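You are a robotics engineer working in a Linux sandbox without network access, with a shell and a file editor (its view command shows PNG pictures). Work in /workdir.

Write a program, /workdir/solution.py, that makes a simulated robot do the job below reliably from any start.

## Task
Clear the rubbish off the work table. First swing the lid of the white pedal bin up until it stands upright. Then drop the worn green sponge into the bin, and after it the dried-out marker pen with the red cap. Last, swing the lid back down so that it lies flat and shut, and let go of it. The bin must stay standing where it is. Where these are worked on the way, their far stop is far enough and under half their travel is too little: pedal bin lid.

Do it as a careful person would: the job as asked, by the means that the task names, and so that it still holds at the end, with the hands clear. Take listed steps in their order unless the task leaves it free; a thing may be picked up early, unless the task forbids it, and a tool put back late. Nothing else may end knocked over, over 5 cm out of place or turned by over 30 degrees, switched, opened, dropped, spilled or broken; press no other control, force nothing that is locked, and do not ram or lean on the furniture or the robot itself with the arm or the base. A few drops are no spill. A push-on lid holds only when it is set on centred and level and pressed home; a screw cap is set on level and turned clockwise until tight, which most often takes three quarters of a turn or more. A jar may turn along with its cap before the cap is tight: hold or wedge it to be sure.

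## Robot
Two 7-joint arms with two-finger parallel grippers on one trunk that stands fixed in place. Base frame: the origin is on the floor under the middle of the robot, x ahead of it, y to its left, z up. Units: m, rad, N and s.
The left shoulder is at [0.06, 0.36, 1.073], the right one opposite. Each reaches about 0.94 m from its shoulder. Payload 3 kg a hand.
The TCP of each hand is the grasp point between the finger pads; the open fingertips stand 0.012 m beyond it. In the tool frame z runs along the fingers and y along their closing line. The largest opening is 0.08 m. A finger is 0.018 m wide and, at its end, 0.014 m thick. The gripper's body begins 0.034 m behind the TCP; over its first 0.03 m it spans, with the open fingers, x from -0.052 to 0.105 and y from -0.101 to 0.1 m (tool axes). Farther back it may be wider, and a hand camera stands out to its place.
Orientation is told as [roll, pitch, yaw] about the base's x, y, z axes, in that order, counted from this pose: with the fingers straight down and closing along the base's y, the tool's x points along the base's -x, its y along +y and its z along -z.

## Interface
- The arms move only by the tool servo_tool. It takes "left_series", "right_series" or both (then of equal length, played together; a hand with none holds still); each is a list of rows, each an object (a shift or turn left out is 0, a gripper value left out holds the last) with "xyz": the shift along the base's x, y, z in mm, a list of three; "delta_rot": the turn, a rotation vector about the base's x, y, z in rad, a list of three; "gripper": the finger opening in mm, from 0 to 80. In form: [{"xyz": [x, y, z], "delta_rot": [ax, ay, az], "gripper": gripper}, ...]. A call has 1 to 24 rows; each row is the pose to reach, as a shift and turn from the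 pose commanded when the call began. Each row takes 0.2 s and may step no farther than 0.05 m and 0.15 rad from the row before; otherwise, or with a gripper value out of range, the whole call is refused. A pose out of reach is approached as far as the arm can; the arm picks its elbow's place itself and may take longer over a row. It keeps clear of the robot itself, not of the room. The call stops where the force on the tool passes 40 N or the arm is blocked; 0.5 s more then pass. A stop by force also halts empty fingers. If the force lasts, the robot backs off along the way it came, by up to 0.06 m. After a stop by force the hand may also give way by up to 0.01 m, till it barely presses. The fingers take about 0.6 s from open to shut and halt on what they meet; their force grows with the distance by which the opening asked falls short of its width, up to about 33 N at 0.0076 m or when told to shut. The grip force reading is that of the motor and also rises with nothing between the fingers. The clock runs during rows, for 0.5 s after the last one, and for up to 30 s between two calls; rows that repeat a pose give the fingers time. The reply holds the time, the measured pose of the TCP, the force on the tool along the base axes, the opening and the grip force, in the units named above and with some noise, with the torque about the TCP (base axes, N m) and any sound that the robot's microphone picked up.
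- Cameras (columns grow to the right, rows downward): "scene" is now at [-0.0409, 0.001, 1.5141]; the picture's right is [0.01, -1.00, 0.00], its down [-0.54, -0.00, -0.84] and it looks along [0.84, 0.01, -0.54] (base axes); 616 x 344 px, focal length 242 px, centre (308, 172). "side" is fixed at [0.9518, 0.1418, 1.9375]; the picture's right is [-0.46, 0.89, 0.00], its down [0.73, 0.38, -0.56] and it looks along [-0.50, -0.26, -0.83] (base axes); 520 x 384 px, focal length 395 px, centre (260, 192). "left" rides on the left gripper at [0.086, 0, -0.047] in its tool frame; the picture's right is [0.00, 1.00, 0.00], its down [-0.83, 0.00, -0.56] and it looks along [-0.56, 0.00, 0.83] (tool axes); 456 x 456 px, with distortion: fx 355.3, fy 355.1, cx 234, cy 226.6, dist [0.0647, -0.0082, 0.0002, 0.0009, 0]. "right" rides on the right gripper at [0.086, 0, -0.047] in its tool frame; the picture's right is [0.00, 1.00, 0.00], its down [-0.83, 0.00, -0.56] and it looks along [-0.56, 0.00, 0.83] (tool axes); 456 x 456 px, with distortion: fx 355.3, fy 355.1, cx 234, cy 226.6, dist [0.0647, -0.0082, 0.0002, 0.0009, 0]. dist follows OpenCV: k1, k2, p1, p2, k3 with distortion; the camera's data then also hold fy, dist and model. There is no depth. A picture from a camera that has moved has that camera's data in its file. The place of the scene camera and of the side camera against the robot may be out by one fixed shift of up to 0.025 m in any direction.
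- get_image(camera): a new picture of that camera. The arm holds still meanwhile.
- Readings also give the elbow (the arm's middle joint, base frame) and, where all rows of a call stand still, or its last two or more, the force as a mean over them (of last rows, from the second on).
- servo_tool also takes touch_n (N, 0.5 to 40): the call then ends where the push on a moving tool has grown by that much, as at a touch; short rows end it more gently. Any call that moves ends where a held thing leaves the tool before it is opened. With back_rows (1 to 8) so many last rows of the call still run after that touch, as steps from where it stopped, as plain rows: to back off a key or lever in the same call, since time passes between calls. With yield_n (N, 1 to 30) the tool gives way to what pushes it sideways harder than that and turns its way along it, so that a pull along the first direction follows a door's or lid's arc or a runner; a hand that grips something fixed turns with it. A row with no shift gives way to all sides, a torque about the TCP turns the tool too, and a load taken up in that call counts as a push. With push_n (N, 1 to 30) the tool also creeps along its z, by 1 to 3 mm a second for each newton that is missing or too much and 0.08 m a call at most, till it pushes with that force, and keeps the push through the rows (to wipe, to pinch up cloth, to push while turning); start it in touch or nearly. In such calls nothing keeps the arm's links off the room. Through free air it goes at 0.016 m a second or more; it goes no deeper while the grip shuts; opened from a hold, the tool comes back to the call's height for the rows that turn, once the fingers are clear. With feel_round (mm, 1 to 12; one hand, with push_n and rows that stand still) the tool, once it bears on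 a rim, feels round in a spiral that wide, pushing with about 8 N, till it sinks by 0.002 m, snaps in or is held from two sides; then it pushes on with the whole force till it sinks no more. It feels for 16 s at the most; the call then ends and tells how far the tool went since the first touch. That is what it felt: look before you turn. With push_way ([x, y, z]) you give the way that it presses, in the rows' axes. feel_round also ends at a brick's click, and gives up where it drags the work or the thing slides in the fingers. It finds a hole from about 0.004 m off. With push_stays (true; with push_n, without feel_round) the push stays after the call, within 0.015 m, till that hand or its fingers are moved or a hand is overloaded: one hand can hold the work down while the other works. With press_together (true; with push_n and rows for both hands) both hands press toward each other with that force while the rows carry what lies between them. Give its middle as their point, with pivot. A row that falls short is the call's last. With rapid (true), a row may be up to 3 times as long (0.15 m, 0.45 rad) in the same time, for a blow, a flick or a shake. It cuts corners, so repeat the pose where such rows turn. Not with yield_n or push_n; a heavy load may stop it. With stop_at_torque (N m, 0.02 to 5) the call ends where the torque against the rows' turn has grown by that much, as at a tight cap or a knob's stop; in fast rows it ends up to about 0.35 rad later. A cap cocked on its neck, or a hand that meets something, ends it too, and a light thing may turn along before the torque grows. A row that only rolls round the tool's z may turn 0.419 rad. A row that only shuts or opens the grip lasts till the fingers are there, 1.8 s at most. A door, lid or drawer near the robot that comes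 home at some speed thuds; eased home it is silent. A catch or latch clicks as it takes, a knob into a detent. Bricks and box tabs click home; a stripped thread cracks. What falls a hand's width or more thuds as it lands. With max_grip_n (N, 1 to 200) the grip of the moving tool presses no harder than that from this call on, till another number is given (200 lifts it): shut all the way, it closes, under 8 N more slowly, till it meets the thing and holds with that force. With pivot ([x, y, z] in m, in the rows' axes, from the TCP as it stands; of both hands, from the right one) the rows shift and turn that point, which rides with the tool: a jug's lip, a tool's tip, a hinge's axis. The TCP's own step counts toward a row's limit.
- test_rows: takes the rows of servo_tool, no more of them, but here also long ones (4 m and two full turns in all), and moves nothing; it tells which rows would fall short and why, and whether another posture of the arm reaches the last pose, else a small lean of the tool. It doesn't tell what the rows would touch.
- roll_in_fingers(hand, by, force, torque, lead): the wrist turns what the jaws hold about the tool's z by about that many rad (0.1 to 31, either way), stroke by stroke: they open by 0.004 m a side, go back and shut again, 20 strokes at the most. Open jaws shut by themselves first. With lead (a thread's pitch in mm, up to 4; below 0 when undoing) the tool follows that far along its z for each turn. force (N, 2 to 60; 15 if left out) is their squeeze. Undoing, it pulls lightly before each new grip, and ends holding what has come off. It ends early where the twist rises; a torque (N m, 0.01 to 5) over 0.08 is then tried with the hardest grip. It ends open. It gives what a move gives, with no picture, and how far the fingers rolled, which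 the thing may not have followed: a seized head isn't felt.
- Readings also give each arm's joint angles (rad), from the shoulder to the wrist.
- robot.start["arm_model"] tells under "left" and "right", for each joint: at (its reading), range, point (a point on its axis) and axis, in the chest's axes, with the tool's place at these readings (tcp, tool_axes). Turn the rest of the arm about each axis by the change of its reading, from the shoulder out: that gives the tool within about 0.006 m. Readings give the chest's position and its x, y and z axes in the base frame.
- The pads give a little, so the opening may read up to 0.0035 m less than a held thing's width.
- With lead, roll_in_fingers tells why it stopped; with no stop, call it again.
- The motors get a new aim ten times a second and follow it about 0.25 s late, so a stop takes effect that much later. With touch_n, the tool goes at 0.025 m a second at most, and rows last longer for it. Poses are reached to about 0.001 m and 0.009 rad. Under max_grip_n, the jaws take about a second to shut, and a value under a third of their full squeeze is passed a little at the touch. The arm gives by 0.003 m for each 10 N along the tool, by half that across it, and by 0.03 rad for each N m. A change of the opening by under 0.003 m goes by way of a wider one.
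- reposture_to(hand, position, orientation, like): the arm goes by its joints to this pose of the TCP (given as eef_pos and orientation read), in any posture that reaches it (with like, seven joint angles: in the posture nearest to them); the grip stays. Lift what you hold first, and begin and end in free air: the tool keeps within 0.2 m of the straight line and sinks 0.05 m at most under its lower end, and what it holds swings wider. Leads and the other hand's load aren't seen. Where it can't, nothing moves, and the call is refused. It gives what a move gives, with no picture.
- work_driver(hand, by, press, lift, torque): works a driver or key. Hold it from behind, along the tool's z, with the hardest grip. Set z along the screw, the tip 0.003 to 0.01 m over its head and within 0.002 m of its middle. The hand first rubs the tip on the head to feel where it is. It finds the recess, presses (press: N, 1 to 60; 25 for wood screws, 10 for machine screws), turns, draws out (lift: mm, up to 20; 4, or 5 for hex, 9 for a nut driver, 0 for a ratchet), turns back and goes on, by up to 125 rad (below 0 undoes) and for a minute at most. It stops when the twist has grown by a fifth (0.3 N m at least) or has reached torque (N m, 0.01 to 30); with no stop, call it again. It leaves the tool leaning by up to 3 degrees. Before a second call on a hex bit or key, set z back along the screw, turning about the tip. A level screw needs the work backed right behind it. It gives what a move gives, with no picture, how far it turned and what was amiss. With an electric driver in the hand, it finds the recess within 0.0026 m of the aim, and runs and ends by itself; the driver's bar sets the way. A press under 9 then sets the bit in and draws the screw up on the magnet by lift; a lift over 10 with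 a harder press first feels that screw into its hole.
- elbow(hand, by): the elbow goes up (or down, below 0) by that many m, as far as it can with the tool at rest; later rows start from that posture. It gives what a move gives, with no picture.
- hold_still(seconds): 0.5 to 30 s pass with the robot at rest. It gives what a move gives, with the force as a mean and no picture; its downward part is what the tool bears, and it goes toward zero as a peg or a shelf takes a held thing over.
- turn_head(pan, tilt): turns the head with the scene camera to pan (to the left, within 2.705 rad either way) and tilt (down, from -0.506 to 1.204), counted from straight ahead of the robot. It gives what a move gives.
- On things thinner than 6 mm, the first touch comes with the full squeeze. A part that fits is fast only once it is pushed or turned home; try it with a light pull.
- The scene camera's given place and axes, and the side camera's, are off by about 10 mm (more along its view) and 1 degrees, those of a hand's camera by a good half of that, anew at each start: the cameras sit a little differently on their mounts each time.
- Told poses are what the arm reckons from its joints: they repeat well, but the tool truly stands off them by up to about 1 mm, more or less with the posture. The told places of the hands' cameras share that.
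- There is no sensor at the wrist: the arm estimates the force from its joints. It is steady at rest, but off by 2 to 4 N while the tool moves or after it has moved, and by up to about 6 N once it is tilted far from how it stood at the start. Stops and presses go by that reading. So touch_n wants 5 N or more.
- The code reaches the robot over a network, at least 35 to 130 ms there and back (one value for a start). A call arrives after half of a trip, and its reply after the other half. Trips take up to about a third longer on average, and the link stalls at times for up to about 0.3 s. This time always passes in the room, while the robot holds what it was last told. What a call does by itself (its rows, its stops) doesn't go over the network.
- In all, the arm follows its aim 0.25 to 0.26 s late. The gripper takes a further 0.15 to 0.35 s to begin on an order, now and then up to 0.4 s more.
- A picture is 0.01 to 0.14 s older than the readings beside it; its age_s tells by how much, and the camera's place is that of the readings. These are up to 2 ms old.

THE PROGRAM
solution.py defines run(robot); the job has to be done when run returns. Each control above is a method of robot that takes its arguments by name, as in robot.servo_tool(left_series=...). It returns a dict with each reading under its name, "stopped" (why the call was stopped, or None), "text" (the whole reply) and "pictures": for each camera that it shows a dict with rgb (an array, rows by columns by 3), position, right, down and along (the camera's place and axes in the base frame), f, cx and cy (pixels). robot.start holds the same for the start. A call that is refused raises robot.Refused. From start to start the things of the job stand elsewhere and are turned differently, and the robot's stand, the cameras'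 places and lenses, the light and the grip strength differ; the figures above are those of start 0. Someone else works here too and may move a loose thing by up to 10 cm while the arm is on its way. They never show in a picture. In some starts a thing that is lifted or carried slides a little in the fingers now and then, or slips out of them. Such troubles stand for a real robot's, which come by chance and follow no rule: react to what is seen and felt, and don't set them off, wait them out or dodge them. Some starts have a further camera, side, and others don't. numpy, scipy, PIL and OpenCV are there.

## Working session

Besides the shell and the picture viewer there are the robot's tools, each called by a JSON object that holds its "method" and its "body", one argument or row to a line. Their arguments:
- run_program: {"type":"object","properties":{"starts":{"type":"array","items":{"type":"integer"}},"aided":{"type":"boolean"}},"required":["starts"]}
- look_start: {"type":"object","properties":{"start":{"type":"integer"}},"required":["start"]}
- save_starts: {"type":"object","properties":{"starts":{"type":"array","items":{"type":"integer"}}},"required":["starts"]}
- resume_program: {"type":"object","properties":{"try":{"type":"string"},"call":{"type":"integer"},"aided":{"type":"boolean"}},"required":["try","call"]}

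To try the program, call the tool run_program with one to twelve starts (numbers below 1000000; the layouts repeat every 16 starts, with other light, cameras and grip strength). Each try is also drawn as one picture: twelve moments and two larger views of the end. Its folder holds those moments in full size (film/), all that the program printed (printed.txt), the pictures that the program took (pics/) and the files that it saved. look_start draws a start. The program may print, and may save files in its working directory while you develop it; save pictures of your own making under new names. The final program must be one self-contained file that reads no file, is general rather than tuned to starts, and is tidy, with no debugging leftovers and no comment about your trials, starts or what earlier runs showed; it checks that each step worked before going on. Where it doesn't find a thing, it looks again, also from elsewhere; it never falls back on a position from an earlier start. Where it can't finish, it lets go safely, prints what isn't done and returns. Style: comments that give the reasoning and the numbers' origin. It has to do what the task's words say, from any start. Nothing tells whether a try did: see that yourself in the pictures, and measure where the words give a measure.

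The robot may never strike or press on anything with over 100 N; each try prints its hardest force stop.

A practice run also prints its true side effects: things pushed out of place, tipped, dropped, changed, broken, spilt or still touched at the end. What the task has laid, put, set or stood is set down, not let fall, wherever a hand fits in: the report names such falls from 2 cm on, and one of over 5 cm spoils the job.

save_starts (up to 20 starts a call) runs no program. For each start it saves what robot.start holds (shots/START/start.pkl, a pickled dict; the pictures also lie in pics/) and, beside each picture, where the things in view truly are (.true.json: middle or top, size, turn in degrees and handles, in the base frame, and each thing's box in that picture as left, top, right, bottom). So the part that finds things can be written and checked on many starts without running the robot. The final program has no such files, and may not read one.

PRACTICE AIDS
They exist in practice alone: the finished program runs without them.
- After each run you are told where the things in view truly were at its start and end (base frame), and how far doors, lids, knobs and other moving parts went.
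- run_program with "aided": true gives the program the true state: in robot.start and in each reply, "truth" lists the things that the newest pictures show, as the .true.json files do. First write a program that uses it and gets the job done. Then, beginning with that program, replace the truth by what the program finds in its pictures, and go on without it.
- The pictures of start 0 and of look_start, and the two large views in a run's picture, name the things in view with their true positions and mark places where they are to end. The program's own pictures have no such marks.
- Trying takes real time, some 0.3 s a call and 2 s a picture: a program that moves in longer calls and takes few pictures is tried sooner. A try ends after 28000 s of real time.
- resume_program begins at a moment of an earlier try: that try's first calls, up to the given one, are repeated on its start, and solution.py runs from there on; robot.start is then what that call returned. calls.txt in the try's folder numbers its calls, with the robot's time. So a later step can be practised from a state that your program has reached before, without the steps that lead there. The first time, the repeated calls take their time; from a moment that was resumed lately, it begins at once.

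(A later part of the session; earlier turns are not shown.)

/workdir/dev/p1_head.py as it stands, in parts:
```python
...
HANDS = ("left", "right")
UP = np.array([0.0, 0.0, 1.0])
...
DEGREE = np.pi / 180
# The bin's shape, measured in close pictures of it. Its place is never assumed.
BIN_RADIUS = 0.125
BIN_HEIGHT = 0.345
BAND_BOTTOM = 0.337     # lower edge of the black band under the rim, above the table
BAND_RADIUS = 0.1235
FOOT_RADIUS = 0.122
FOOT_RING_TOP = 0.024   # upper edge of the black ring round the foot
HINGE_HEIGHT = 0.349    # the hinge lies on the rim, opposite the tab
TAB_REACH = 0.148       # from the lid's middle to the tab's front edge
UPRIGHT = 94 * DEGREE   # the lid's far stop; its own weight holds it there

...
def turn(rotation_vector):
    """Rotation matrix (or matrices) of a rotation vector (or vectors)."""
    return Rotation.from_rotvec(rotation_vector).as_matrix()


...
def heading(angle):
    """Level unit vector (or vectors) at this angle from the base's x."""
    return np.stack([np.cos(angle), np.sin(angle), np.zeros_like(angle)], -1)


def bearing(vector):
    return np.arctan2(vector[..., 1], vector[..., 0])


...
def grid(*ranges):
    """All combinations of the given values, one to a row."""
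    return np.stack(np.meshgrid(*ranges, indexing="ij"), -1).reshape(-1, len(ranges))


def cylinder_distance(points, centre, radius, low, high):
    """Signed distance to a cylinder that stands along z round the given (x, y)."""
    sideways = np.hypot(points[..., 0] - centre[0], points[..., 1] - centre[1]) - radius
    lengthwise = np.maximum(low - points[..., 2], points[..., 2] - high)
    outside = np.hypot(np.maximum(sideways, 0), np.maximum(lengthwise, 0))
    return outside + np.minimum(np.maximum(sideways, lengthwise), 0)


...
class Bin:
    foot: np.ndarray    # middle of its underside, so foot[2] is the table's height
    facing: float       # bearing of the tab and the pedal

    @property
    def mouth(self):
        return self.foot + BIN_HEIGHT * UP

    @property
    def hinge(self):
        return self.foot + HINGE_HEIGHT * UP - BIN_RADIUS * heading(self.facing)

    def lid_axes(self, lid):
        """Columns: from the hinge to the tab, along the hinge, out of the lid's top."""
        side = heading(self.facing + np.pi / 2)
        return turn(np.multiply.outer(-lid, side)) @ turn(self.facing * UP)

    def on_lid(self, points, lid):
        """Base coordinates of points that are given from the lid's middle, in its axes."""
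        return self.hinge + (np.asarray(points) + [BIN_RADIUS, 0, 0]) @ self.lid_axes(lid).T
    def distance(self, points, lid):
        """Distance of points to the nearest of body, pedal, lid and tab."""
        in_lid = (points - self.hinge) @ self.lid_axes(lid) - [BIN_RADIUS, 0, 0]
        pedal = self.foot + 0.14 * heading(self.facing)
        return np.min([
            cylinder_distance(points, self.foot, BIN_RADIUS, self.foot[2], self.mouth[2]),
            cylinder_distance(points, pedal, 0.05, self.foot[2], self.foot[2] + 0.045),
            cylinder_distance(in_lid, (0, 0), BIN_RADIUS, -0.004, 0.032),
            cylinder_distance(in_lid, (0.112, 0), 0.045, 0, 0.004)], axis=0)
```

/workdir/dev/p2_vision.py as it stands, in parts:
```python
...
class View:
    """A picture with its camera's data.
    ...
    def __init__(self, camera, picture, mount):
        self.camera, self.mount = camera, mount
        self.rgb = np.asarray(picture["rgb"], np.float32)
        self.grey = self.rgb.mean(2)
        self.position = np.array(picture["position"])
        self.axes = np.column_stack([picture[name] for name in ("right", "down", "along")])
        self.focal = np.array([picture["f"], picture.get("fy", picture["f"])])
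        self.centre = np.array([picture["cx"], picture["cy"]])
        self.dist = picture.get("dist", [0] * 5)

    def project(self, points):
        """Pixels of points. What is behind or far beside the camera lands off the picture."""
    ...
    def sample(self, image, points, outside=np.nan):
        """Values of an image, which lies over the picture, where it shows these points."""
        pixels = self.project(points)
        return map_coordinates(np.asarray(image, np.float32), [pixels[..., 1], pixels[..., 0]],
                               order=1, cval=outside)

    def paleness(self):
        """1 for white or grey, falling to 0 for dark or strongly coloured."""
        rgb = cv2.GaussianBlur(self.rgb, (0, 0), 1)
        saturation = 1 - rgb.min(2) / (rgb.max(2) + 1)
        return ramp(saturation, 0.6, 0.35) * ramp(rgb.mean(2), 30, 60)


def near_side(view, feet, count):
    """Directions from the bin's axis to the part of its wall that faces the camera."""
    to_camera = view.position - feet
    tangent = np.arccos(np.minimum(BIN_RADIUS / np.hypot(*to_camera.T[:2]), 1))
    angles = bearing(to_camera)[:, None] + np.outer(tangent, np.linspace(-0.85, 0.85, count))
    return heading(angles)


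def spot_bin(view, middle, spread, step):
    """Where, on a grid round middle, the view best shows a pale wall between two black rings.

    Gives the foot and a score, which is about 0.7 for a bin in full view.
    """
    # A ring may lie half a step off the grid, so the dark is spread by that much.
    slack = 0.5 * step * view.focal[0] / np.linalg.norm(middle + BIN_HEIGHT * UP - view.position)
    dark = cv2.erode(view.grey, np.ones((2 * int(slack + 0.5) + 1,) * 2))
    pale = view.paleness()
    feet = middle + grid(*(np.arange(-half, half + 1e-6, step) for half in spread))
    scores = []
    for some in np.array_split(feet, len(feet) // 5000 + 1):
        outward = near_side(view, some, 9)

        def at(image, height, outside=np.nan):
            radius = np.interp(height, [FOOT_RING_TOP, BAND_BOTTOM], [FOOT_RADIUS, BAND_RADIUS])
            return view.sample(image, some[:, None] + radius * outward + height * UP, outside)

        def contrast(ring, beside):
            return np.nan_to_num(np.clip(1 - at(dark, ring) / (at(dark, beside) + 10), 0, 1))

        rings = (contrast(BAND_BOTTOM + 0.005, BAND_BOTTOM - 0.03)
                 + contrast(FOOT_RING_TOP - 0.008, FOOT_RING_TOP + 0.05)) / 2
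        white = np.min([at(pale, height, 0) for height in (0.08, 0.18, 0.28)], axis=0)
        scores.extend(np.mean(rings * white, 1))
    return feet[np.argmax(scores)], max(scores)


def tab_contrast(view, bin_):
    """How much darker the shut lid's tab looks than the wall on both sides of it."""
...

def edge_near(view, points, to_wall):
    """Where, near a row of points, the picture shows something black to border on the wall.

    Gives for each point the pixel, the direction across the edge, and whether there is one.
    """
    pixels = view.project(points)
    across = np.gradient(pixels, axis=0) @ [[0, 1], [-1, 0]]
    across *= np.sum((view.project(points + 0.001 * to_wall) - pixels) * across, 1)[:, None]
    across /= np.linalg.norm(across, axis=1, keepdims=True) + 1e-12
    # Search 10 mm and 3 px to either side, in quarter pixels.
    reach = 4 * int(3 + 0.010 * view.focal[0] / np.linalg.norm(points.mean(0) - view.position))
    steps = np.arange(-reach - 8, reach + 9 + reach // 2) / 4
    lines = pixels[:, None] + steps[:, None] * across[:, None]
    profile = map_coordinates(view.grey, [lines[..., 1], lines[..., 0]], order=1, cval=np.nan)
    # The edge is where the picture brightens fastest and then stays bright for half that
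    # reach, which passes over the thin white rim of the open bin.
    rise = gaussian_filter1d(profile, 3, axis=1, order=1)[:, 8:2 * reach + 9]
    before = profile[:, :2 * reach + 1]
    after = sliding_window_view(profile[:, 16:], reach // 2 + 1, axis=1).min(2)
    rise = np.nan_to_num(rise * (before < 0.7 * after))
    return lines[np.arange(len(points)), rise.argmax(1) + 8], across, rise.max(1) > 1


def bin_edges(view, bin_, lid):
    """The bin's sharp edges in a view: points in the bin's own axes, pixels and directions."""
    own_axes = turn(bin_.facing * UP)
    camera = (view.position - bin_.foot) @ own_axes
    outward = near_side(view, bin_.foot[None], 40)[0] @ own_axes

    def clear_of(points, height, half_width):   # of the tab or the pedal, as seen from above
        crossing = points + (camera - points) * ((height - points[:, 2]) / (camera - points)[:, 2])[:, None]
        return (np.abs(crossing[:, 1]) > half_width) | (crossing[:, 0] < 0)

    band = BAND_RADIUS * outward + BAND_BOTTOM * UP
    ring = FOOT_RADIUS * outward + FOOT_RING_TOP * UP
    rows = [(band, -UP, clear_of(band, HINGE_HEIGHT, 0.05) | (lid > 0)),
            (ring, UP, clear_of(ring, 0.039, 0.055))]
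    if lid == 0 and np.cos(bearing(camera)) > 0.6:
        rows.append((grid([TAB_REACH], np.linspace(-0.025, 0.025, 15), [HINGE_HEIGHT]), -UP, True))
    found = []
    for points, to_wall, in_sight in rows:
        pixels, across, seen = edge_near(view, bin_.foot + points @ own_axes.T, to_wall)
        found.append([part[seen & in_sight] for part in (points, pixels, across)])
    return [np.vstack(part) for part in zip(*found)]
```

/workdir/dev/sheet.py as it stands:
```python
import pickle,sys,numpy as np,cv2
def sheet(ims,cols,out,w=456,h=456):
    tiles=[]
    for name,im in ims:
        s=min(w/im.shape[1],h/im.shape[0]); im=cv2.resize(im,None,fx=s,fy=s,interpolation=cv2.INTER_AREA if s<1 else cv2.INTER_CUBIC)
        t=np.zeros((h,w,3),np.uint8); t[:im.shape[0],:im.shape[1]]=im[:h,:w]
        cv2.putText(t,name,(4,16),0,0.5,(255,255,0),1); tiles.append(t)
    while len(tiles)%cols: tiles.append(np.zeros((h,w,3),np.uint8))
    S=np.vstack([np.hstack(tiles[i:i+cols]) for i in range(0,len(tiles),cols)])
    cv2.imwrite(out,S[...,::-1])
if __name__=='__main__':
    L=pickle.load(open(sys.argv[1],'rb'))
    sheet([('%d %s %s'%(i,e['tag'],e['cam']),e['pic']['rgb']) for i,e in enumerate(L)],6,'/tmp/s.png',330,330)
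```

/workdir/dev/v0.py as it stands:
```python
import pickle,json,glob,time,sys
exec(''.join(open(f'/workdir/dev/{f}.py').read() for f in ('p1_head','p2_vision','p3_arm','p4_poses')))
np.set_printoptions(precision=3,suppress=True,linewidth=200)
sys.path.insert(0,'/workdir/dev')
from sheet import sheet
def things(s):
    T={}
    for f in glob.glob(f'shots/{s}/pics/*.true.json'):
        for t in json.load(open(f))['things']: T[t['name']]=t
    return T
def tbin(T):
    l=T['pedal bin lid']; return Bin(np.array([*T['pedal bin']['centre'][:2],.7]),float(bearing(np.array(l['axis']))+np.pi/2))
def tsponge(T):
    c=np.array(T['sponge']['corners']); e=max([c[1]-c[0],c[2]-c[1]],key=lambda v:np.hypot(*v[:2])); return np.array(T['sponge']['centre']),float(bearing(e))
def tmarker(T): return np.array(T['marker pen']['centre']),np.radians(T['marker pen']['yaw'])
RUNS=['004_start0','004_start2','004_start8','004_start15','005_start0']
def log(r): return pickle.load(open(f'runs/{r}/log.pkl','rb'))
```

```bash
cd /workdir; sed -i 's/^TAB_REACH = 0.148 /TAB_REACH = 0.144 /; s/^BAND_RADIUS = 0.1235/BAND_RADIUS = 0.1232/; s/^FOOT_RADIUS = 0.122$/FOOT_RADIUS = 0.1225/' dev/p1_head.py; cat > dev/v4.py <<'E'
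from v0 import *
ims=[]; A=np.radians(np.arange(0,360,2.))
for e in log('004_start15'):
    if e['tag']=='survey':
        b=tbin(e['truth']); v=View(e['cam'],e['pic'],np.zeros(6)); f,sc=spot_bin(v,b.foot,(.04,.04,.04),.005)
        s=np.array([tab_contrast(v,Bin(f,a)) for a in A]); print(np.degrees(A[s.argmax()]),s.max(),np.degrees(bearing(v.position-f)))
        ims.append(('',e['pic']['rgb']))
st=pickle.load(open(f'shots/4/start.pkl','rb')); b=tbin(things(4)); v=View('scene',st['pictures']['scene'],np.zeros(6))
im=st['pictures']['scene']['rgb'].copy()
for mid,sp in ((np.array([.65,0,.72]),(.3,.5,.15)),(b.foot,(.06,.06,.06))):
    f,sc=spot_bin(v,mid,sp,.015); print(f,sc)
    for h in (.02,.34):
        for q in v.project(f+near_side(v,f[None],9)[0]*.123+h*UP): cv2.circle(im,tuple(np.round(q).astype(int)),1,(255,0,0),-1)
ims.append(('',im[40:300,180:440]))
sheet(ims,4,'/tmp/s.png',400,400)
E
python3 dev/v4.py
```

```text
84.0 0.6755781173706055 81.24120291114029
84.0 0.3057183623313904 135.85779233662421
178.0 0.12066477537155151 -168.71510209160763
262.0 0.4077065587043762 -100.07516075165762
266.0 0.624588131904602 -154.36050182050377
98.0 0.20059990882873535 150.4714545059843
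[ 0.95 -0.11  0.6 ] 0.6354289
[ 0.584 -0.086  0.64 ] 0.63147634
```

View /tmp/s.png

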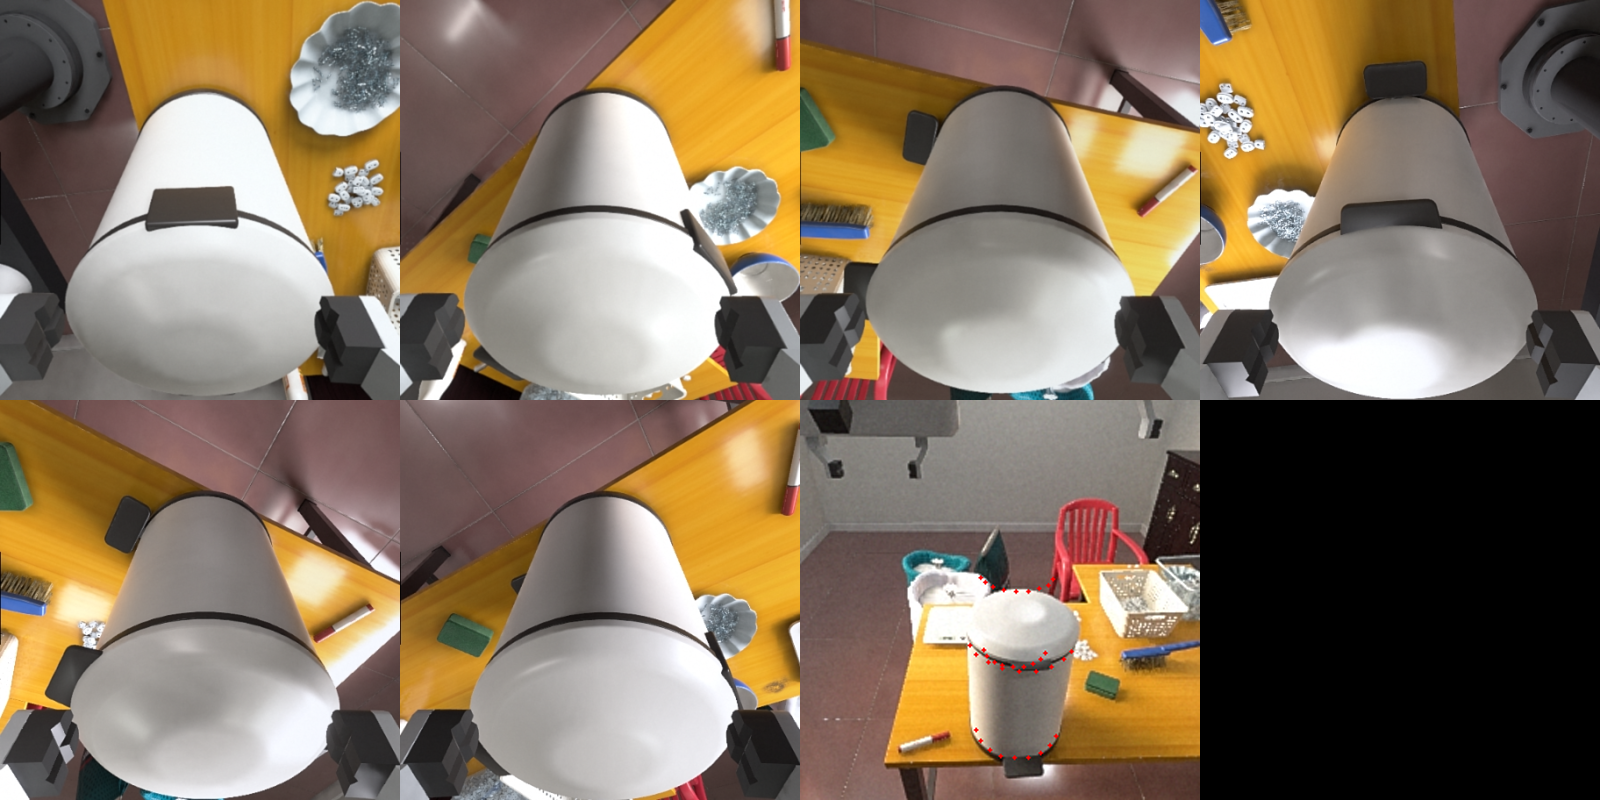

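```bash
cd /workdir; python3 - <<'E'
s=open('/workdir/dev/p2_vision.py').read()
a=s.index('def spot_bin'); b=s.index('def edge_near')
s=s[:a]+'''def spot_bin(view, lid, middle, spread, step):
    """Where, on a grid round middle, the view best shows a pale wall between two black rings.

    Gives the foot and a score, which is 0.6 to 0.8 for a bin in full view.
    """
    # A ring may lie half a step off the grid, so the dark is spread by that much.
    slack = 0.5 * step * view.focal[0] / np.linalg.norm(middle + BIN_HEIGHT * UP - view.position)
    dark = cv2.erode(view.grey, np.ones((2 * int(slack + 0.5) + 1,) * 2))
    pale = view.paleness()
    feet = middle + grid(*(np.arange(-half, half + 1e-6, step) for half in spread))
    scores = []
    for some in np.array_split(feet, len(feet) // 5000 + 1):
        outward = near_side(view, some, 9)

        def at(image, height, radius=WALL_RADIUS, outside=np.nan):
            return view.sample(image, some[:, None] + radius * outward + height * UP, outside)

        def contrast(ring, beside):
            return np.nan_to_num(np.clip(1 - at(dark, ring) / (at(dark, beside) + 10), 0, 1))

        rings = (contrast(BAND_BOTTOM + 0.003, BAND_BOTTOM - 0.03)
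                 + contrast(FOOT_RING_TOP - 0.016, FOOT_RING_TOP + 0.05)) / 2
        white = [at(pale, height, outside=0) for height in (0.08, 0.18, 0.28)]
        if lid == 0:
            white.append(at(pale, HINGE_HEIGHT + 0.025, radius=0.08, outside=0))
        scores.extend(np.mean(rings * np.min(white, axis=0), 1))
    return feet[np.argmax(scores)], max(scores)


def front_score(view, bin_):
    """How well the view shows the shut lid's dark tab and the pedal where bin_ has them.

    The tab alone is not enough, because the hinge looks much the same from above.
    """
    if np.cos(bearing(view.position - bin_.foot) - bin_.facing) < 0.3:
        return 0.0  # from there the tab is not seen against the wall

    def patch(image, outward, sideways, height):
        return view.sample(image, bin_.place(grid(outward, sideways, [height]))).mean()

    middle = np.linspace(-0.03, 0.03, 9)
    left, tab, right = (patch(view.grey, (0.132, 0.140), sideways, HINGE_HEIGHT + 0.004)
                        for sideways in ((0.046, 0.054), middle, (-0.046, -0.054)))
    pedal = patch(view.brightest, (0.14, 0.155), middle, PEDAL_HEIGHT)
    return np.nan_to_num(np.clip(1 - np.array([tab, pedal]) / (min(left, right) + 1), 0, 1).prod())


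'''+s[b:]
s=s.replace("self.grey = self.rgb.mean(2)","self.grey, self.brightest = self.rgb.mean(2), self.rgb.max(2)")
a=s.index('def bin_edges')
s=s[:a]+'''def bin_edges(view, bin_, lid):
    """The bin's sharp edges in a view: points in the bin's own axes, pixels and directions."""
    own_axes = turn(bin_.facing * UP)
    camera = (view.position - bin_.foot) @ own_axes
    wall = WALL_RADIUS * near_side(view, bin_.foot[None], 40)[0] @ own_axes

    def past(points, height, half_width):
        """Whether the lines of sight pass beside the tab or the pedal, which is that high."""
        part = (height - points[:, 2:]) / (camera[2] - points[:, 2:])
        crossing = points + part * (camera - points)
        return (np.abs(crossing[:, 1]) > half_width) | (crossing[:, 0] < 0)

    band, ring = wall + BAND_BOTTOM * UP, wall + FOOT_RING_TOP * UP
    rows = [(band, -UP, past(band, HINGE_HEIGHT, 0.05) | (lid > 0)),
            (ring, UP, past(ring, PEDAL_HEIGHT, 0.055))]
    if lid == 0 and np.cos(bearing(camera)) > 0.6:
        tab = grid([TAB_REACH], np.linspace(-0.025, 0.025, 15), [HINGE_HEIGHT + 0.001])
        rows.append((tab, -UP, True))
    found = []
    for points, to_wall, in_sight in rows:
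        pixels, across, seen = edge_near(view, bin_.place(points), to_wall)
        found.append([part[seen & in_sight] for part in (points, pixels, across)])
    return [np.vstack(part) for part in zip(*found)]


def fit_bin(sightings, guess):
    """The bin that best fits sightings (view, edges), and the share of edges that agree.

    The mounts of the cameras are fitted along with it, and stay set.
    """
    mounts = {view.camera: view.mount for view, _ in sightings}
    # The data sheet's errors of the mounts: 10 mm and 1 degree, and half of that on a hand.
    spreads = np.array([np.repeat([0.010, DEGREE], 3) / (2 if camera in HANDS else 1)
                        for camera in mounts])

    def misses(values):
        for mount, value in zip(mounts.values(), values[4:].reshape(-1, 6)):
            mount[:] = value
        bin_ = Bin(values[:3], values[3])
        return np.concatenate([np.sum((view.project(bin_.place(points)) - pixels) * across, 1)
                               for view, (points, pixels, across) in sightings])

    def residuals(values, cap):
        # The arctangent caps what a wrong edge can pull. One point counts as sure to 4 px
        # only, since the 60 or so of a view share the arm's error of up to 1 mm.
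        return np.concatenate([cap * np.arctan(misses(values) / cap) / 4,
                               values[4:] / spreads.ravel(), [(values[3] - guess.facing) / 0.1]])

    values = np.concatenate([guess.foot, [guess.facing], *mounts.values()])
    for cap in (30, 6, 2):
        values = least_squares(residuals, values, args=(cap,), x_scale=0.01, max_nfev=30).x
    return Bin(values[:3], values[3]), np.mean(np.abs(misses(values)) < 3)
'''
open('/workdir/dev/p2_vision.py','w').write(s)
s=open('/workdir/dev/p1_head.py').read()
a=s.index('BIN_RADIUS = '); b=s.index('UPRIGHT =')
s=s[:a]+'''BIN_RADIUS = 0.125      # over all
BIN_HEIGHT = 0.345
WALL_RADIUS = 0.123
BAND_BOTTOM = 0.337     # lower edge of the black band under the rim, above the table
FOOT_RING_TOP = 0.025   # upper edge of the black ring round the foot
PEDAL_HEIGHT = 0.039
HINGE_HEIGHT = 0.349    # the hinge lies on the rim, opposite the tab
TAB_REACH = 0.144       # from the lid's middle to the tab's front edge
'''+s[b:]
s=s.replace('''    @property
    def hinge(self):
        return self.foot + HINGE_HEIGHT * UP - BIN_RADIUS * heading(self.facing)
''','''    @property
    def hinge(self):
        return self.place([-BIN_RADIUS, 0, HINGE_HEIGHT])

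    def place(self, points):
        """Base coordinates of points that are given from the foot, with x toward the pedal."""
        return self.foot + np.asarray(points) @ turn(self.facing * UP).T
''')
s=s.replace("cylinder_distance(in_lid, (0.112, 0), 0.045, 0, 0.004)","cylinder_distance(in_lid, (0.108, 0), 0.045, 0, 0.004)")
open('/workdir/dev/p1_head.py','w').write(s)
E
cat > dev/v5.py <<'E'
from v0 import *
A=np.radians(np.arange(0,360,2.))
for s in range(16):
    st=pickle.load(open(f'shots/{s}/start.pkl','rb')); b=tbin(things(s))
    v=View('scene',st['pictures']['scene'],np.zeros(6)); t=time.time()
    f,sc=spot_bin(v,0,np.array([.65,0,.72]),(.3,.5,.15),.015); f2,sc2=spot_bin(v,0,f,(.04,.04,.04),.005)
    g=Bin(f2,np.pi); B,ok=fit_bin([(v,bin_edges(v,g,0))],g)
    # rival
    rv=max(spot_bin(v,0,np.array(m),sp,.015)[1] for m,sp in (([.65,b.foot[1]+.4,.72],(.3,.25,.15)),([.65,b.foot[1]-.4,.72],(.3,.25,.15)),([b.foot[0]+.35,0,.72],(.15,.5,.15))))
    print(s,f-b.foot,'%.2f'%sc,f2-b.foot,'%.2f'%sc2,B.foot-b.foot,'%.2f rival %.2f'%(ok,rv),'t%.1f'%(time.time()-t))
for r in RUNS:
    M={c:np.zeros(6) for c in ('scene',*HANDS)}; L=log(r); b=tbin(L[4]['truth']); t=time.time()
    V=[View(e['cam'],e['pic'],M[e['cam']]) for e in L[4:11]]
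    F=[spot_bin(v,0,b.foot,(.05,.05,.05),.005) for v in V]
    S=np.array([sum(front_score(v,Bin(f,a)) for v,(f,_) in zip(V,F)) for a in A]); i=S.argmax()
    sight=[(v,bin_edges(v,Bin(f,A[i]),0)) for v,(f,_) in zip(V,F)]
    B,ok=fit_bin(sight,Bin(F[1][0],A[i]))
    v=View(L[11]['cam'],L[11]['pic'],M[L[11]['cam']]); sight.append((v,bin_edges(v,B,0))); B2,ok2=fit_bin(sight,B)
    print(r,'front %.0f %.2f rival %.2f'%(np.degrees(A[i]),S[i],S[np.cos(A-A[i])<.94].max()),(B.foot-b.foot)*1000,'%.1f %.2f'%(np.degrees(B.facing-b.facing),ok),(B2.foot-b.foot)*1000,'%.1f %.2f'%(np.degrees(B2.facing-b.facing),ok2),'t%.1f'%(time.time()-t))
    print('    ',np.array([f-b.foot for f,_ in F[1:]]).mean(0),np.array([s for _,s in F]),M['left'][:3]*1000,M['right'][:3]*1000,M['scene'][:3]*1000)
E
python3 dev/v5.py
```

```text
0 [ 0.02  0.   -0.04] 0.75 [ 0.015 -0.005 -0.035] 0.74 [-0.004 -0.002 -0.013] 0.98 rival 0.55 t1.1
1 [ 0.005 -0.02  -0.04 ] 0.61 [-0.01  -0.015 -0.015] 0.61 [-0.022 -0.015 -0.002] 1.00 rival 0.50 t1.1
2 [ 0.065  0.02  -0.07 ] 0.70 [ 0.04   0.015 -0.045] 0.72 [ 0.019  0.011 -0.026] 1.00 rival 0.55 t1.1
3 [ 0.05  0.   -0.07] 0.81 [ 0.025  0.005 -0.04 ] 0.76 [ 0.008  0.002 -0.021] 1.00 rival 0.59 t1.1
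4 [ 0.006  0.006 -0.04 ] 0.60 [ 0.001  0.001 -0.035] 0.61 [-0.022 -0.001 -0.009] 1.00 rival 0.54 t1.1
5 [ 0.05  -0.015 -0.055] 0.80 [ 0.025 -0.015 -0.03 ] 0.78 [ 0.004 -0.012 -0.012] 1.00 rival 0.53 t1.1
6 [ 0.     0.015 -0.04 ] 0.59 [ 0.     0.01  -0.035] 0.60 [-0.015  0.009 -0.021] 1.00 rival 0.47 t1.0
7 [ 0.065 -0.01  -0.07 ] 0.79 [ 0.045 -0.01  -0.045] 0.77 [ 0.021 -0.009 -0.023] 1.00 rival 0.56 t1.0
8 [ 0.028 -0.032 -0.055] 0.81 [-0.002 -0.027 -0.02 ] 0.80 [-0.019 -0.021  0.001] 1.00 rival 0.62 t1.1
9 [ 0.02  -0.005 -0.07 ] 0.65 [-0.005 -0.005 -0.03 ] 0.57 [-0.026 -0.01  -0.007] 1.00 rival 0.49 t1.1
10 [ 0.03  -0.005 -0.055] 0.65 [ 0.005  0.005 -0.025] 0.64 [-0.005  0.003 -0.018] 1.00 rival 0.51 t1.1
11 [ 0.035  0.01  -0.055] 0.66 [ 0.015  0.005 -0.035] 0.66 [-0.002  0.003 -0.013] 1.00 rival 0.50 t1.1
12 [ 0.045  0.01  -0.04 ] 0.87 [ 0.015  0.01  -0.02 ] 0.86 [ 0.004  0.008 -0.009] 1.00 rival 0.53 t1.0
13 [ 0.01   0.005 -0.01 ] 0.60 [ 0.025  0.    -0.025] 0.61 [ 0.007 -0.001 -0.009] 1.00 rival 0.53 t1.1
14 [ 0.04   0.015 -0.07 ] 0.81 [ 0.025  0.01  -0.05 ] 0.75 [-0.002  0.01  -0.018] 1.00 rival 0.53 t1.0
15 [ 0.049 -0.012 -0.055] 0.71 [ 0.029 -0.007 -0.025] 0.77 [ 0.006 -0.001  0.001] 0.97 rival 0.48 t1.1
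004_start0 front 184 0.72 rival 0.08 [-0.204  1.507 -2.595] 1.2 0.98 [-0.194  1.478  0.311] 0.7 0.99 t1.3
     [ 0.002 -0.002 -0.014] [0.724 0.722 0.668 0.599 0.698 0.601 0.595] [ 3.462  3.225 -2.637] [-1.252  2.898  2.844] [-0.838 -7.284 -2.282]
004_start2 front 184 0.84 rival 0.18 [-0.279 -0.276 -5.627] 1.1 0.99 [-0.325 -0.239  0.884] 0.5 0.99 t1.3
     [ 0.008 -0.001 -0.022] [0.702 0.745 0.691 0.693 0.778 0.703 0.649] [-2.731  0.75  -3.474] [ 3.802  3.942 -4.877] [ 3.209 -6.092 -4.542]
004_start8 front 94 0.66 rival 0.19 [ 0.338  0.712 -1.446] -0.2 0.98 [0.381 0.641 1.049] 0.5 0.98 t1.3
     [ 0.009 -0.002 -0.018] [0.808 0.741 0.785 0.776 0.648 0.72  0.741] [-1.746 -3.215 -2.173] [ 1.175  1.716 -2.44 ] [-9.408 -7.18  -0.414]
004_start15 front 268 0.54 rival 0.29 [-0.091  0.252 -2.894] 1.2 0.96 [-0.095  0.242  0.314] 0.6 0.96 t1.2
     [ 0.004 -0.    -0.022] [0.767 0.674 0.675 0.686 0.692 0.787 0.726] [ 4.99   5.055 -0.74 ] [ 0.631  0.202 -1.073] [-0.152 -2.784 -3.452]
005_start0 front 182 0.68 rival 0.12 [-0.269  1.399 -2.616] 0.6 0.98 [-0.243  1.379  0.265] 0.4 0.99 t1.2
     [ 0.002 -0.002 -0.014] [0.728 0.721 0.664 0.601 0.698 0.593 0.598] [ 3.83   2.91  -2.518] [-1.343  2.576  2.447] [-1.001 -7.103 -2.369]
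```

```bash
cd /workdir; cat > dev/v6.py <<'E'
from v0 import *
ims=[]
for s in (1,4,8,13):
    st=pickle.load(open(f'shots/{s}/start.pkl','rb')); b=tbin(things(s))
    v=View('scene',st['pictures']['scene'],np.zeros(6)); im=st['pictures']['scene']['rgb'].copy()
    for m,sp in (([.65,b.foot[1]+.4,.72],(.3,.25,.15)),([.65,b.foot[1]-.4,.72],(.3,.25,.15)),([b.foot[0]+.35,0,.72],(.15,.5,.15))):
        f,sc=spot_bin(v,0,np.array(m),sp,.015); print(s,f-b.foot,sc)
        for h in (.02,.34):
            for q in v.project(f+near_side(v,f[None],9)[0]*.123+h*UP): cv2.circle(im,tuple(np.round(q).astype(int)),1,(255,0,0),-1)
    ims.append(('',im))
sheet(ims,2,'/tmp/s.png',616,344)
E
python3 dev/v6.py
```

```text
1 [ 0.35   0.165 -0.025] 0.30580196
1 [ 0.35  -0.155 -0.1  ] 0.2417954
1 [ 0.5   0.07 -0.13] 0.5006904
4 [ 0.366  0.15  -0.01 ] 0.37828925
4 [ 0.366 -0.155 -0.115] 0.23345272
4 [ 0.38  -0.054 -0.1  ] 0.52484065
8 [ 0.373  0.15  -0.025] 0.3569907
8 [ 0.358 -0.155 -0.07 ] 0.2404793
8 [ 0.455 -0.092 -0.13 ] 0.6118637
13 [ 0.385  0.15  -0.01 ] 0.3997415
13 [ 0.4   -0.155 -0.085] 0.2092697
13 [ 0.455 -0.07  -0.115] 0.52430856
```

View /tmp/s.png

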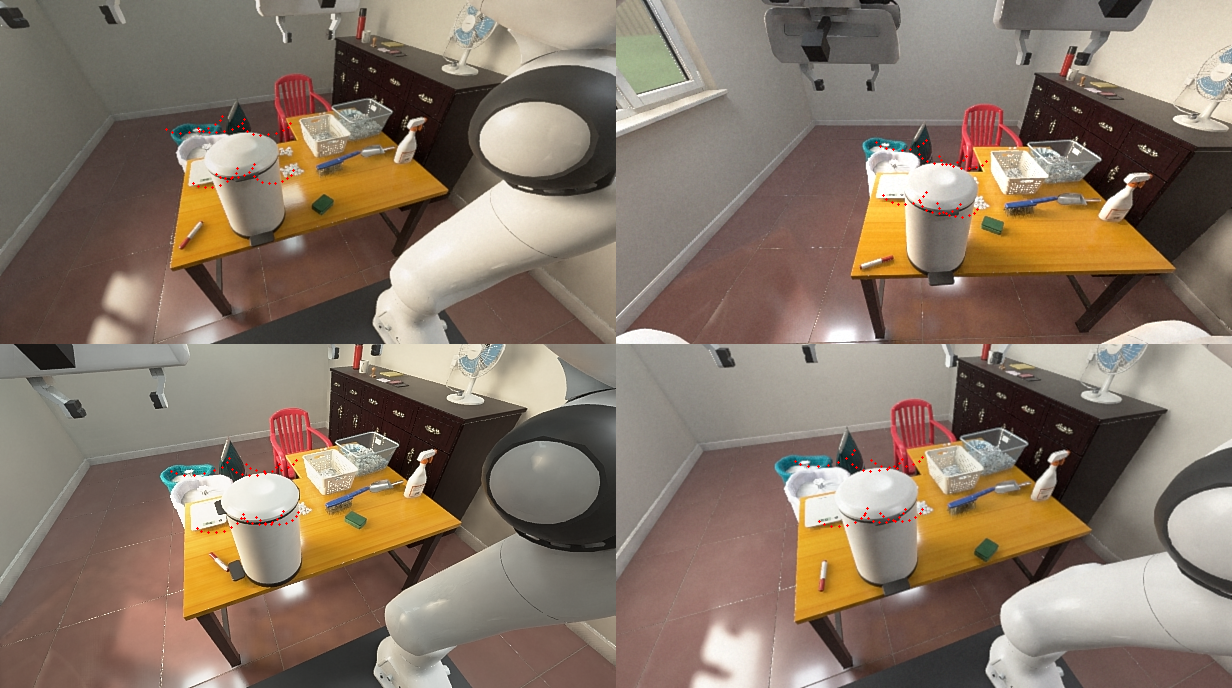

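```bash
cd /workdir; python3 - <<'E'
s=open('/workdir/dev/p2_vision.py').read()
a=s.index('        def contrast(ring, beside):'); b=s.index('    return feet[np.argmax(scores)]')
s=s[:a]+'''        beside_band = at(dark, BAND_BOTTOM - 0.03)
        if lid == 0:    # then the band has white on both sides
            beside_band = np.minimum(beside_band, at(dark, HINGE_HEIGHT + 0.024, radius=0.09))
        band = 1 - at(dark, BAND_BOTTOM + 0.003) / (beside_band + 1)
        ring = 1 - at(dark, FOOT_RING_TOP - 0.016) / (at(dark, FOOT_RING_TOP + 0.05) + 1)
        white = np.min([at(pale, height, outside=0) for height in (0.08, 0.18, 0.28)], axis=0)
        scores.extend(np.sqrt(np.prod([np.mean(white * np.fmax(contrast, 0), 1)
                                       for contrast in (band, ring)], axis=0)))
'''+s[b:]
open('/workdir/dev/p2_vision.py','w').write(s)
E
sed -i 's/^FOOT_RING_TOP = 0.025 /FOOT_RING_TOP = 0.026 /; s/^BAND_BOTTOM = 0.337  /BAND_BOTTOM = 0.3365 /' dev/p1_head.py; python3 dev/v5.py
```

```text
0 [ 0.02  0.   -0.04] 0.73 [ 0.015 -0.005 -0.035] 0.72 [-0.006 -0.002 -0.011] 0.97 rival 0.33 t1.1
1 [ 0.005 -0.02  -0.04 ] 0.56 [-0.01  -0.015 -0.015] 0.58 [-0.023 -0.015 -0.001] 1.00 rival 0.34 t1.1
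2 [ 0.065  0.02  -0.07 ] 0.67 [ 0.04   0.015 -0.045] 0.70 [ 0.018  0.012 -0.024] 1.00 rival 0.43 t1.1
3 [ 0.05  0.   -0.07] 0.80 [ 0.025  0.005 -0.04 ] 0.74 [ 0.006  0.002 -0.019] 1.00 rival 0.42 t1.1
4 [ 0.006  0.006 -0.04 ] 0.57 [-0.004  0.001 -0.03 ] 0.58 [-0.024 -0.    -0.007] 1.00 rival 0.35 t1.2
5 [ 0.05  -0.015 -0.055] 0.79 [ 0.025 -0.015 -0.03 ] 0.77 [ 0.003 -0.012 -0.011] 1.00 rival 0.42 t1.1
6 [ 0.     0.015 -0.04 ] 0.56 [-0.005  0.01  -0.03 ] 0.57 [-0.016  0.01  -0.019] 1.00 rival 0.27 t1.1
7 [ 0.065 -0.01  -0.07 ] 0.77 [ 0.04 -0.01 -0.04] 0.76 [ 0.019 -0.009 -0.021] 1.00 rival 0.37 t1.1
8 [ 0.028 -0.032 -0.055] 0.79 [-0.002 -0.027 -0.02 ] 0.79 [-0.021 -0.021  0.003] 0.98 rival 0.35 t1.1
9 [ 0.02  -0.005 -0.07 ] 0.62 [-0.005 -0.005 -0.03 ] 0.54 [-0.026 -0.011 -0.006] 1.00 rival 0.31 t1.1
10 [ 0.03  -0.005 -0.055] 0.62 [ 0.005  0.005 -0.025] 0.62 [-0.006  0.003 -0.017] 1.00 rival 0.33 t1.1
11 [ 0.035  0.01  -0.055] 0.64 [ 0.015  0.005 -0.035] 0.64 [-0.004  0.003 -0.011] 1.00 rival 0.32 t1.0
12 [ 0.045  0.01  -0.04 ] 0.86 [ 0.015  0.01  -0.02 ] 0.84 [ 0.002  0.008 -0.008] 1.00 rival 0.44 t1.0
13 [ 0.01   0.005 -0.01 ] 0.57 [ 0.02  0.   -0.02] 0.58 [ 0.006 -0.001 -0.007] 1.00 rival 0.35 t1.0
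14 [ 0.04   0.015 -0.07 ] 0.79 [ 0.025  0.01  -0.05 ] 0.72 [-0.004  0.011 -0.016] 1.00 rival 0.36 t1.0
15 [ 0.049 -0.012 -0.04 ] 0.68 [ 0.029 -0.007 -0.025] 0.76 [ 0.004 -0.     0.003] 0.97 rival 0.35 t1.0
004_start0 front 184 0.68 rival 0.05 [-0.326  1.412 -1.586] 1.2 0.98 [-0.36   1.381  0.378] 0.8 0.98 t1.4
     [ 0.001 -0.003 -0.011] [0.703 0.694 0.644 0.568 0.677 0.575 0.558] [ 3.198  2.768 -2.32 ] [-1.206  2.404  3.407] [-0.909 -6.818 -1.904]
004_start2 front 184 0.84 rival 0.21 [-0.259 -0.231 -4.521] 1.0 0.99 [-0.326 -0.187  0.885] 0.4 0.99 t1.3
     [ 0.007 -0.001 -0.016] [0.678 0.725 0.656 0.668 0.747 0.683 0.607] [-2.739  0.597 -2.4  ] [ 3.955  3.596 -4.357] [ 3.254 -5.835 -4.307]
004_start8 front 94 0.53 rival 0.19 [ 0.511  0.801 -0.583] -0.2 0.97 [0.504 0.786 1.102] 0.7 0.97 t1.3
     [ 0.01  -0.003 -0.018] [0.783 0.711 0.771 0.764 0.614 0.701 0.723] [-2.052 -3.67  -1.989] [ 1.305  1.258 -2.048] [-9.58  -6.307  0.424]
004_start15 front 268 0.60 rival 0.29 [-0.001  0.192 -1.928] 1.4 0.96 [0.011 0.17  0.213] 0.9 0.96 t1.3
     [ 0.004 -0.    -0.021] [0.751 0.644 0.647 0.663 0.673 0.771 0.703] [ 4.963  4.426 -0.391] [ 0.227 -0.332 -0.717] [-0.186 -1.873 -2.659]
005_start0 front 184 0.67 rival 0.05 [-0.446  1.295 -1.624] 1.2 0.98 [-0.484  1.265  0.153] 0.8 0.98 t1.3
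     [ 0.001 -0.003 -0.011] [0.708 0.692 0.635 0.569 0.676 0.565 0.557] [ 3.299  2.595 -1.908] [-1.103  2.141  3.344] [-0.836 -6.796 -2.133]
```

```bash
cd /workdir; cat > dev/v7.py <<'E'
from v0 import *
ims=[]
def crop(v,c,yaw,z,L=.1,W=.05,res=.001):
    g=grid(np.arange(-W,W,res),np.arange(-L,L,res)); P=c*[1,1,0]+z*UP+g[:,1:]*heading(yaw)+g[:,:1]*heading(yaw+np.pi/2)
    return np.stack([v.sample(v.rgb[...,k],P,0) for k in range(3)],-1).reshape(int(2*W/res+.5),-1,3)
for s in range(16):
    st=pickle.load(open(f'shots/{s}/start.pkl','rb')); T=things(s)
    v=View('left',st['pictures']['left'],np.zeros(6)); c,y=tmarker(T); im=crop(v,c,y,.709); ims.append((str(s),im.astype(np.uint8)))
    R,G,B=np.moveaxis(cv2.GaussianBlur(im,(0,0),1),2,0); red=(R-2*G+B)/(R+G+B+30)
    v=View('right',st['pictures']['right'],np.zeros(6)); c,y=tsponge(T); im=crop(v,c,y,.73); ims.append((str(s),im.astype(np.uint8)))
    m=np.median(im[35:65,75:125].reshape(-1,3),0)
    print(s,'plug/cap',np.array([red[30:70,20:55].max(),red[30:70,120:180].max()]),'sponge',m,'%.2f %.2f'%((m[1]-m[0])/(m[1]+10),(m[1]-m[2])/(m[1]+10)),np.ptp(np.array(T['sponge']['corners']),axis=0)[2],T['marker pen']['size'])
for r in RUNS:
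    for e in log(r):
        if e['tag'] in('hover',):
            v=View(e['cam'],e['pic'],np.zeros(6)); c,y=(tmarker if e['cam']=='left' else tsponge)(e['truth']); ims.append((r,crop(v,c,y,.709 if e['cam']=='left' else .73).astype(np.uint8)))
sheet(ims,6,'/tmp/s.png',280,140)
E
python3 dev/v7.py
```

```text
0 plug/cap [0.097 0.262] sponge [43.037 75.347 50.725] 0.38 0.29 0.026000000000000023 [0.135, 0.02, 0.018]
1 plug/cap [0.155 0.301] sponge [39.83  65.855 38.458] 0.34 0.36 0.026000000000000023 [0.135, 0.02, 0.018]
2 plug/cap [0.227 0.324] sponge [47.336 78.978 52.15 ] 0.36 0.30 0.014000000000000012 [0.135, 0.02, 0.018]
3 plug/cap [0.156 0.297] sponge [52.205 89.706 58.371] 0.38 0.31 0.014000000000000012 [0.135, 0.02, 0.018]
4 plug/cap [0.194 0.341] sponge [54.755 84.904 53.282] 0.32 0.33 0.014000000000000012 [0.135, 0.02, 0.018]
5 plug/cap [0.136 0.295] sponge [49.449 91.259 64.2  ] 0.41 0.27 0.026000000000000023 [0.135, 0.02, 0.018]
6 plug/cap [0.079 0.274] sponge [56.06  95.084 64.205] 0.37 0.29 0.014000000000000012 [0.135, 0.02, 0.018]
7 plug/cap [0.243 0.375] sponge [34.56  62.875 39.242] 0.39 0.32 0.014000000000000012 [0.135, 0.02, 0.018]
8 plug/cap [0.225 0.245] sponge [ 59.754 100.477  64.401] 0.37 0.33 0.026000000000000023 [0.135, 0.02, 0.018]
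9 plug/cap [0.232 0.367] sponge [54.494 87.627 54.865] 0.34 0.34 0.026000000000000023 [0.135, 0.02, 0.018]
10 plug/cap [0.24  0.327] sponge [32.515 57.173 34.954] 0.37 0.33 0.026000000000000023 [0.135, 0.02, 0.018]
11 plug/cap [0.223 0.319] sponge [41.753 71.976 45.89 ] 0.37 0.32 0.014000000000000012 [0.135, 0.02, 0.018]
12 plug/cap [0.233 0.319] sponge [43.826 73.24  44.995] 0.35 0.34 0.026000000000000023 [0.135, 0.02, 0.018]
13 plug/cap [0.148 0.31 ] sponge [48.048 83.58  55.683] 0.38 0.30 0.014000000000000012 [0.135, 0.02, 0.018]
14 plug/cap [0.246 0.305] sponge [40.522 70.92  47.534] 0.38 0.29 0.026000000000000023 [0.135, 0.02, 0.018]
15 plug/cap [0.207 0.315] sponge [46.391 79.865 54.672] 0.37 0.28 0.026000000000000023 [0.135, 0.02, 0.018]
```

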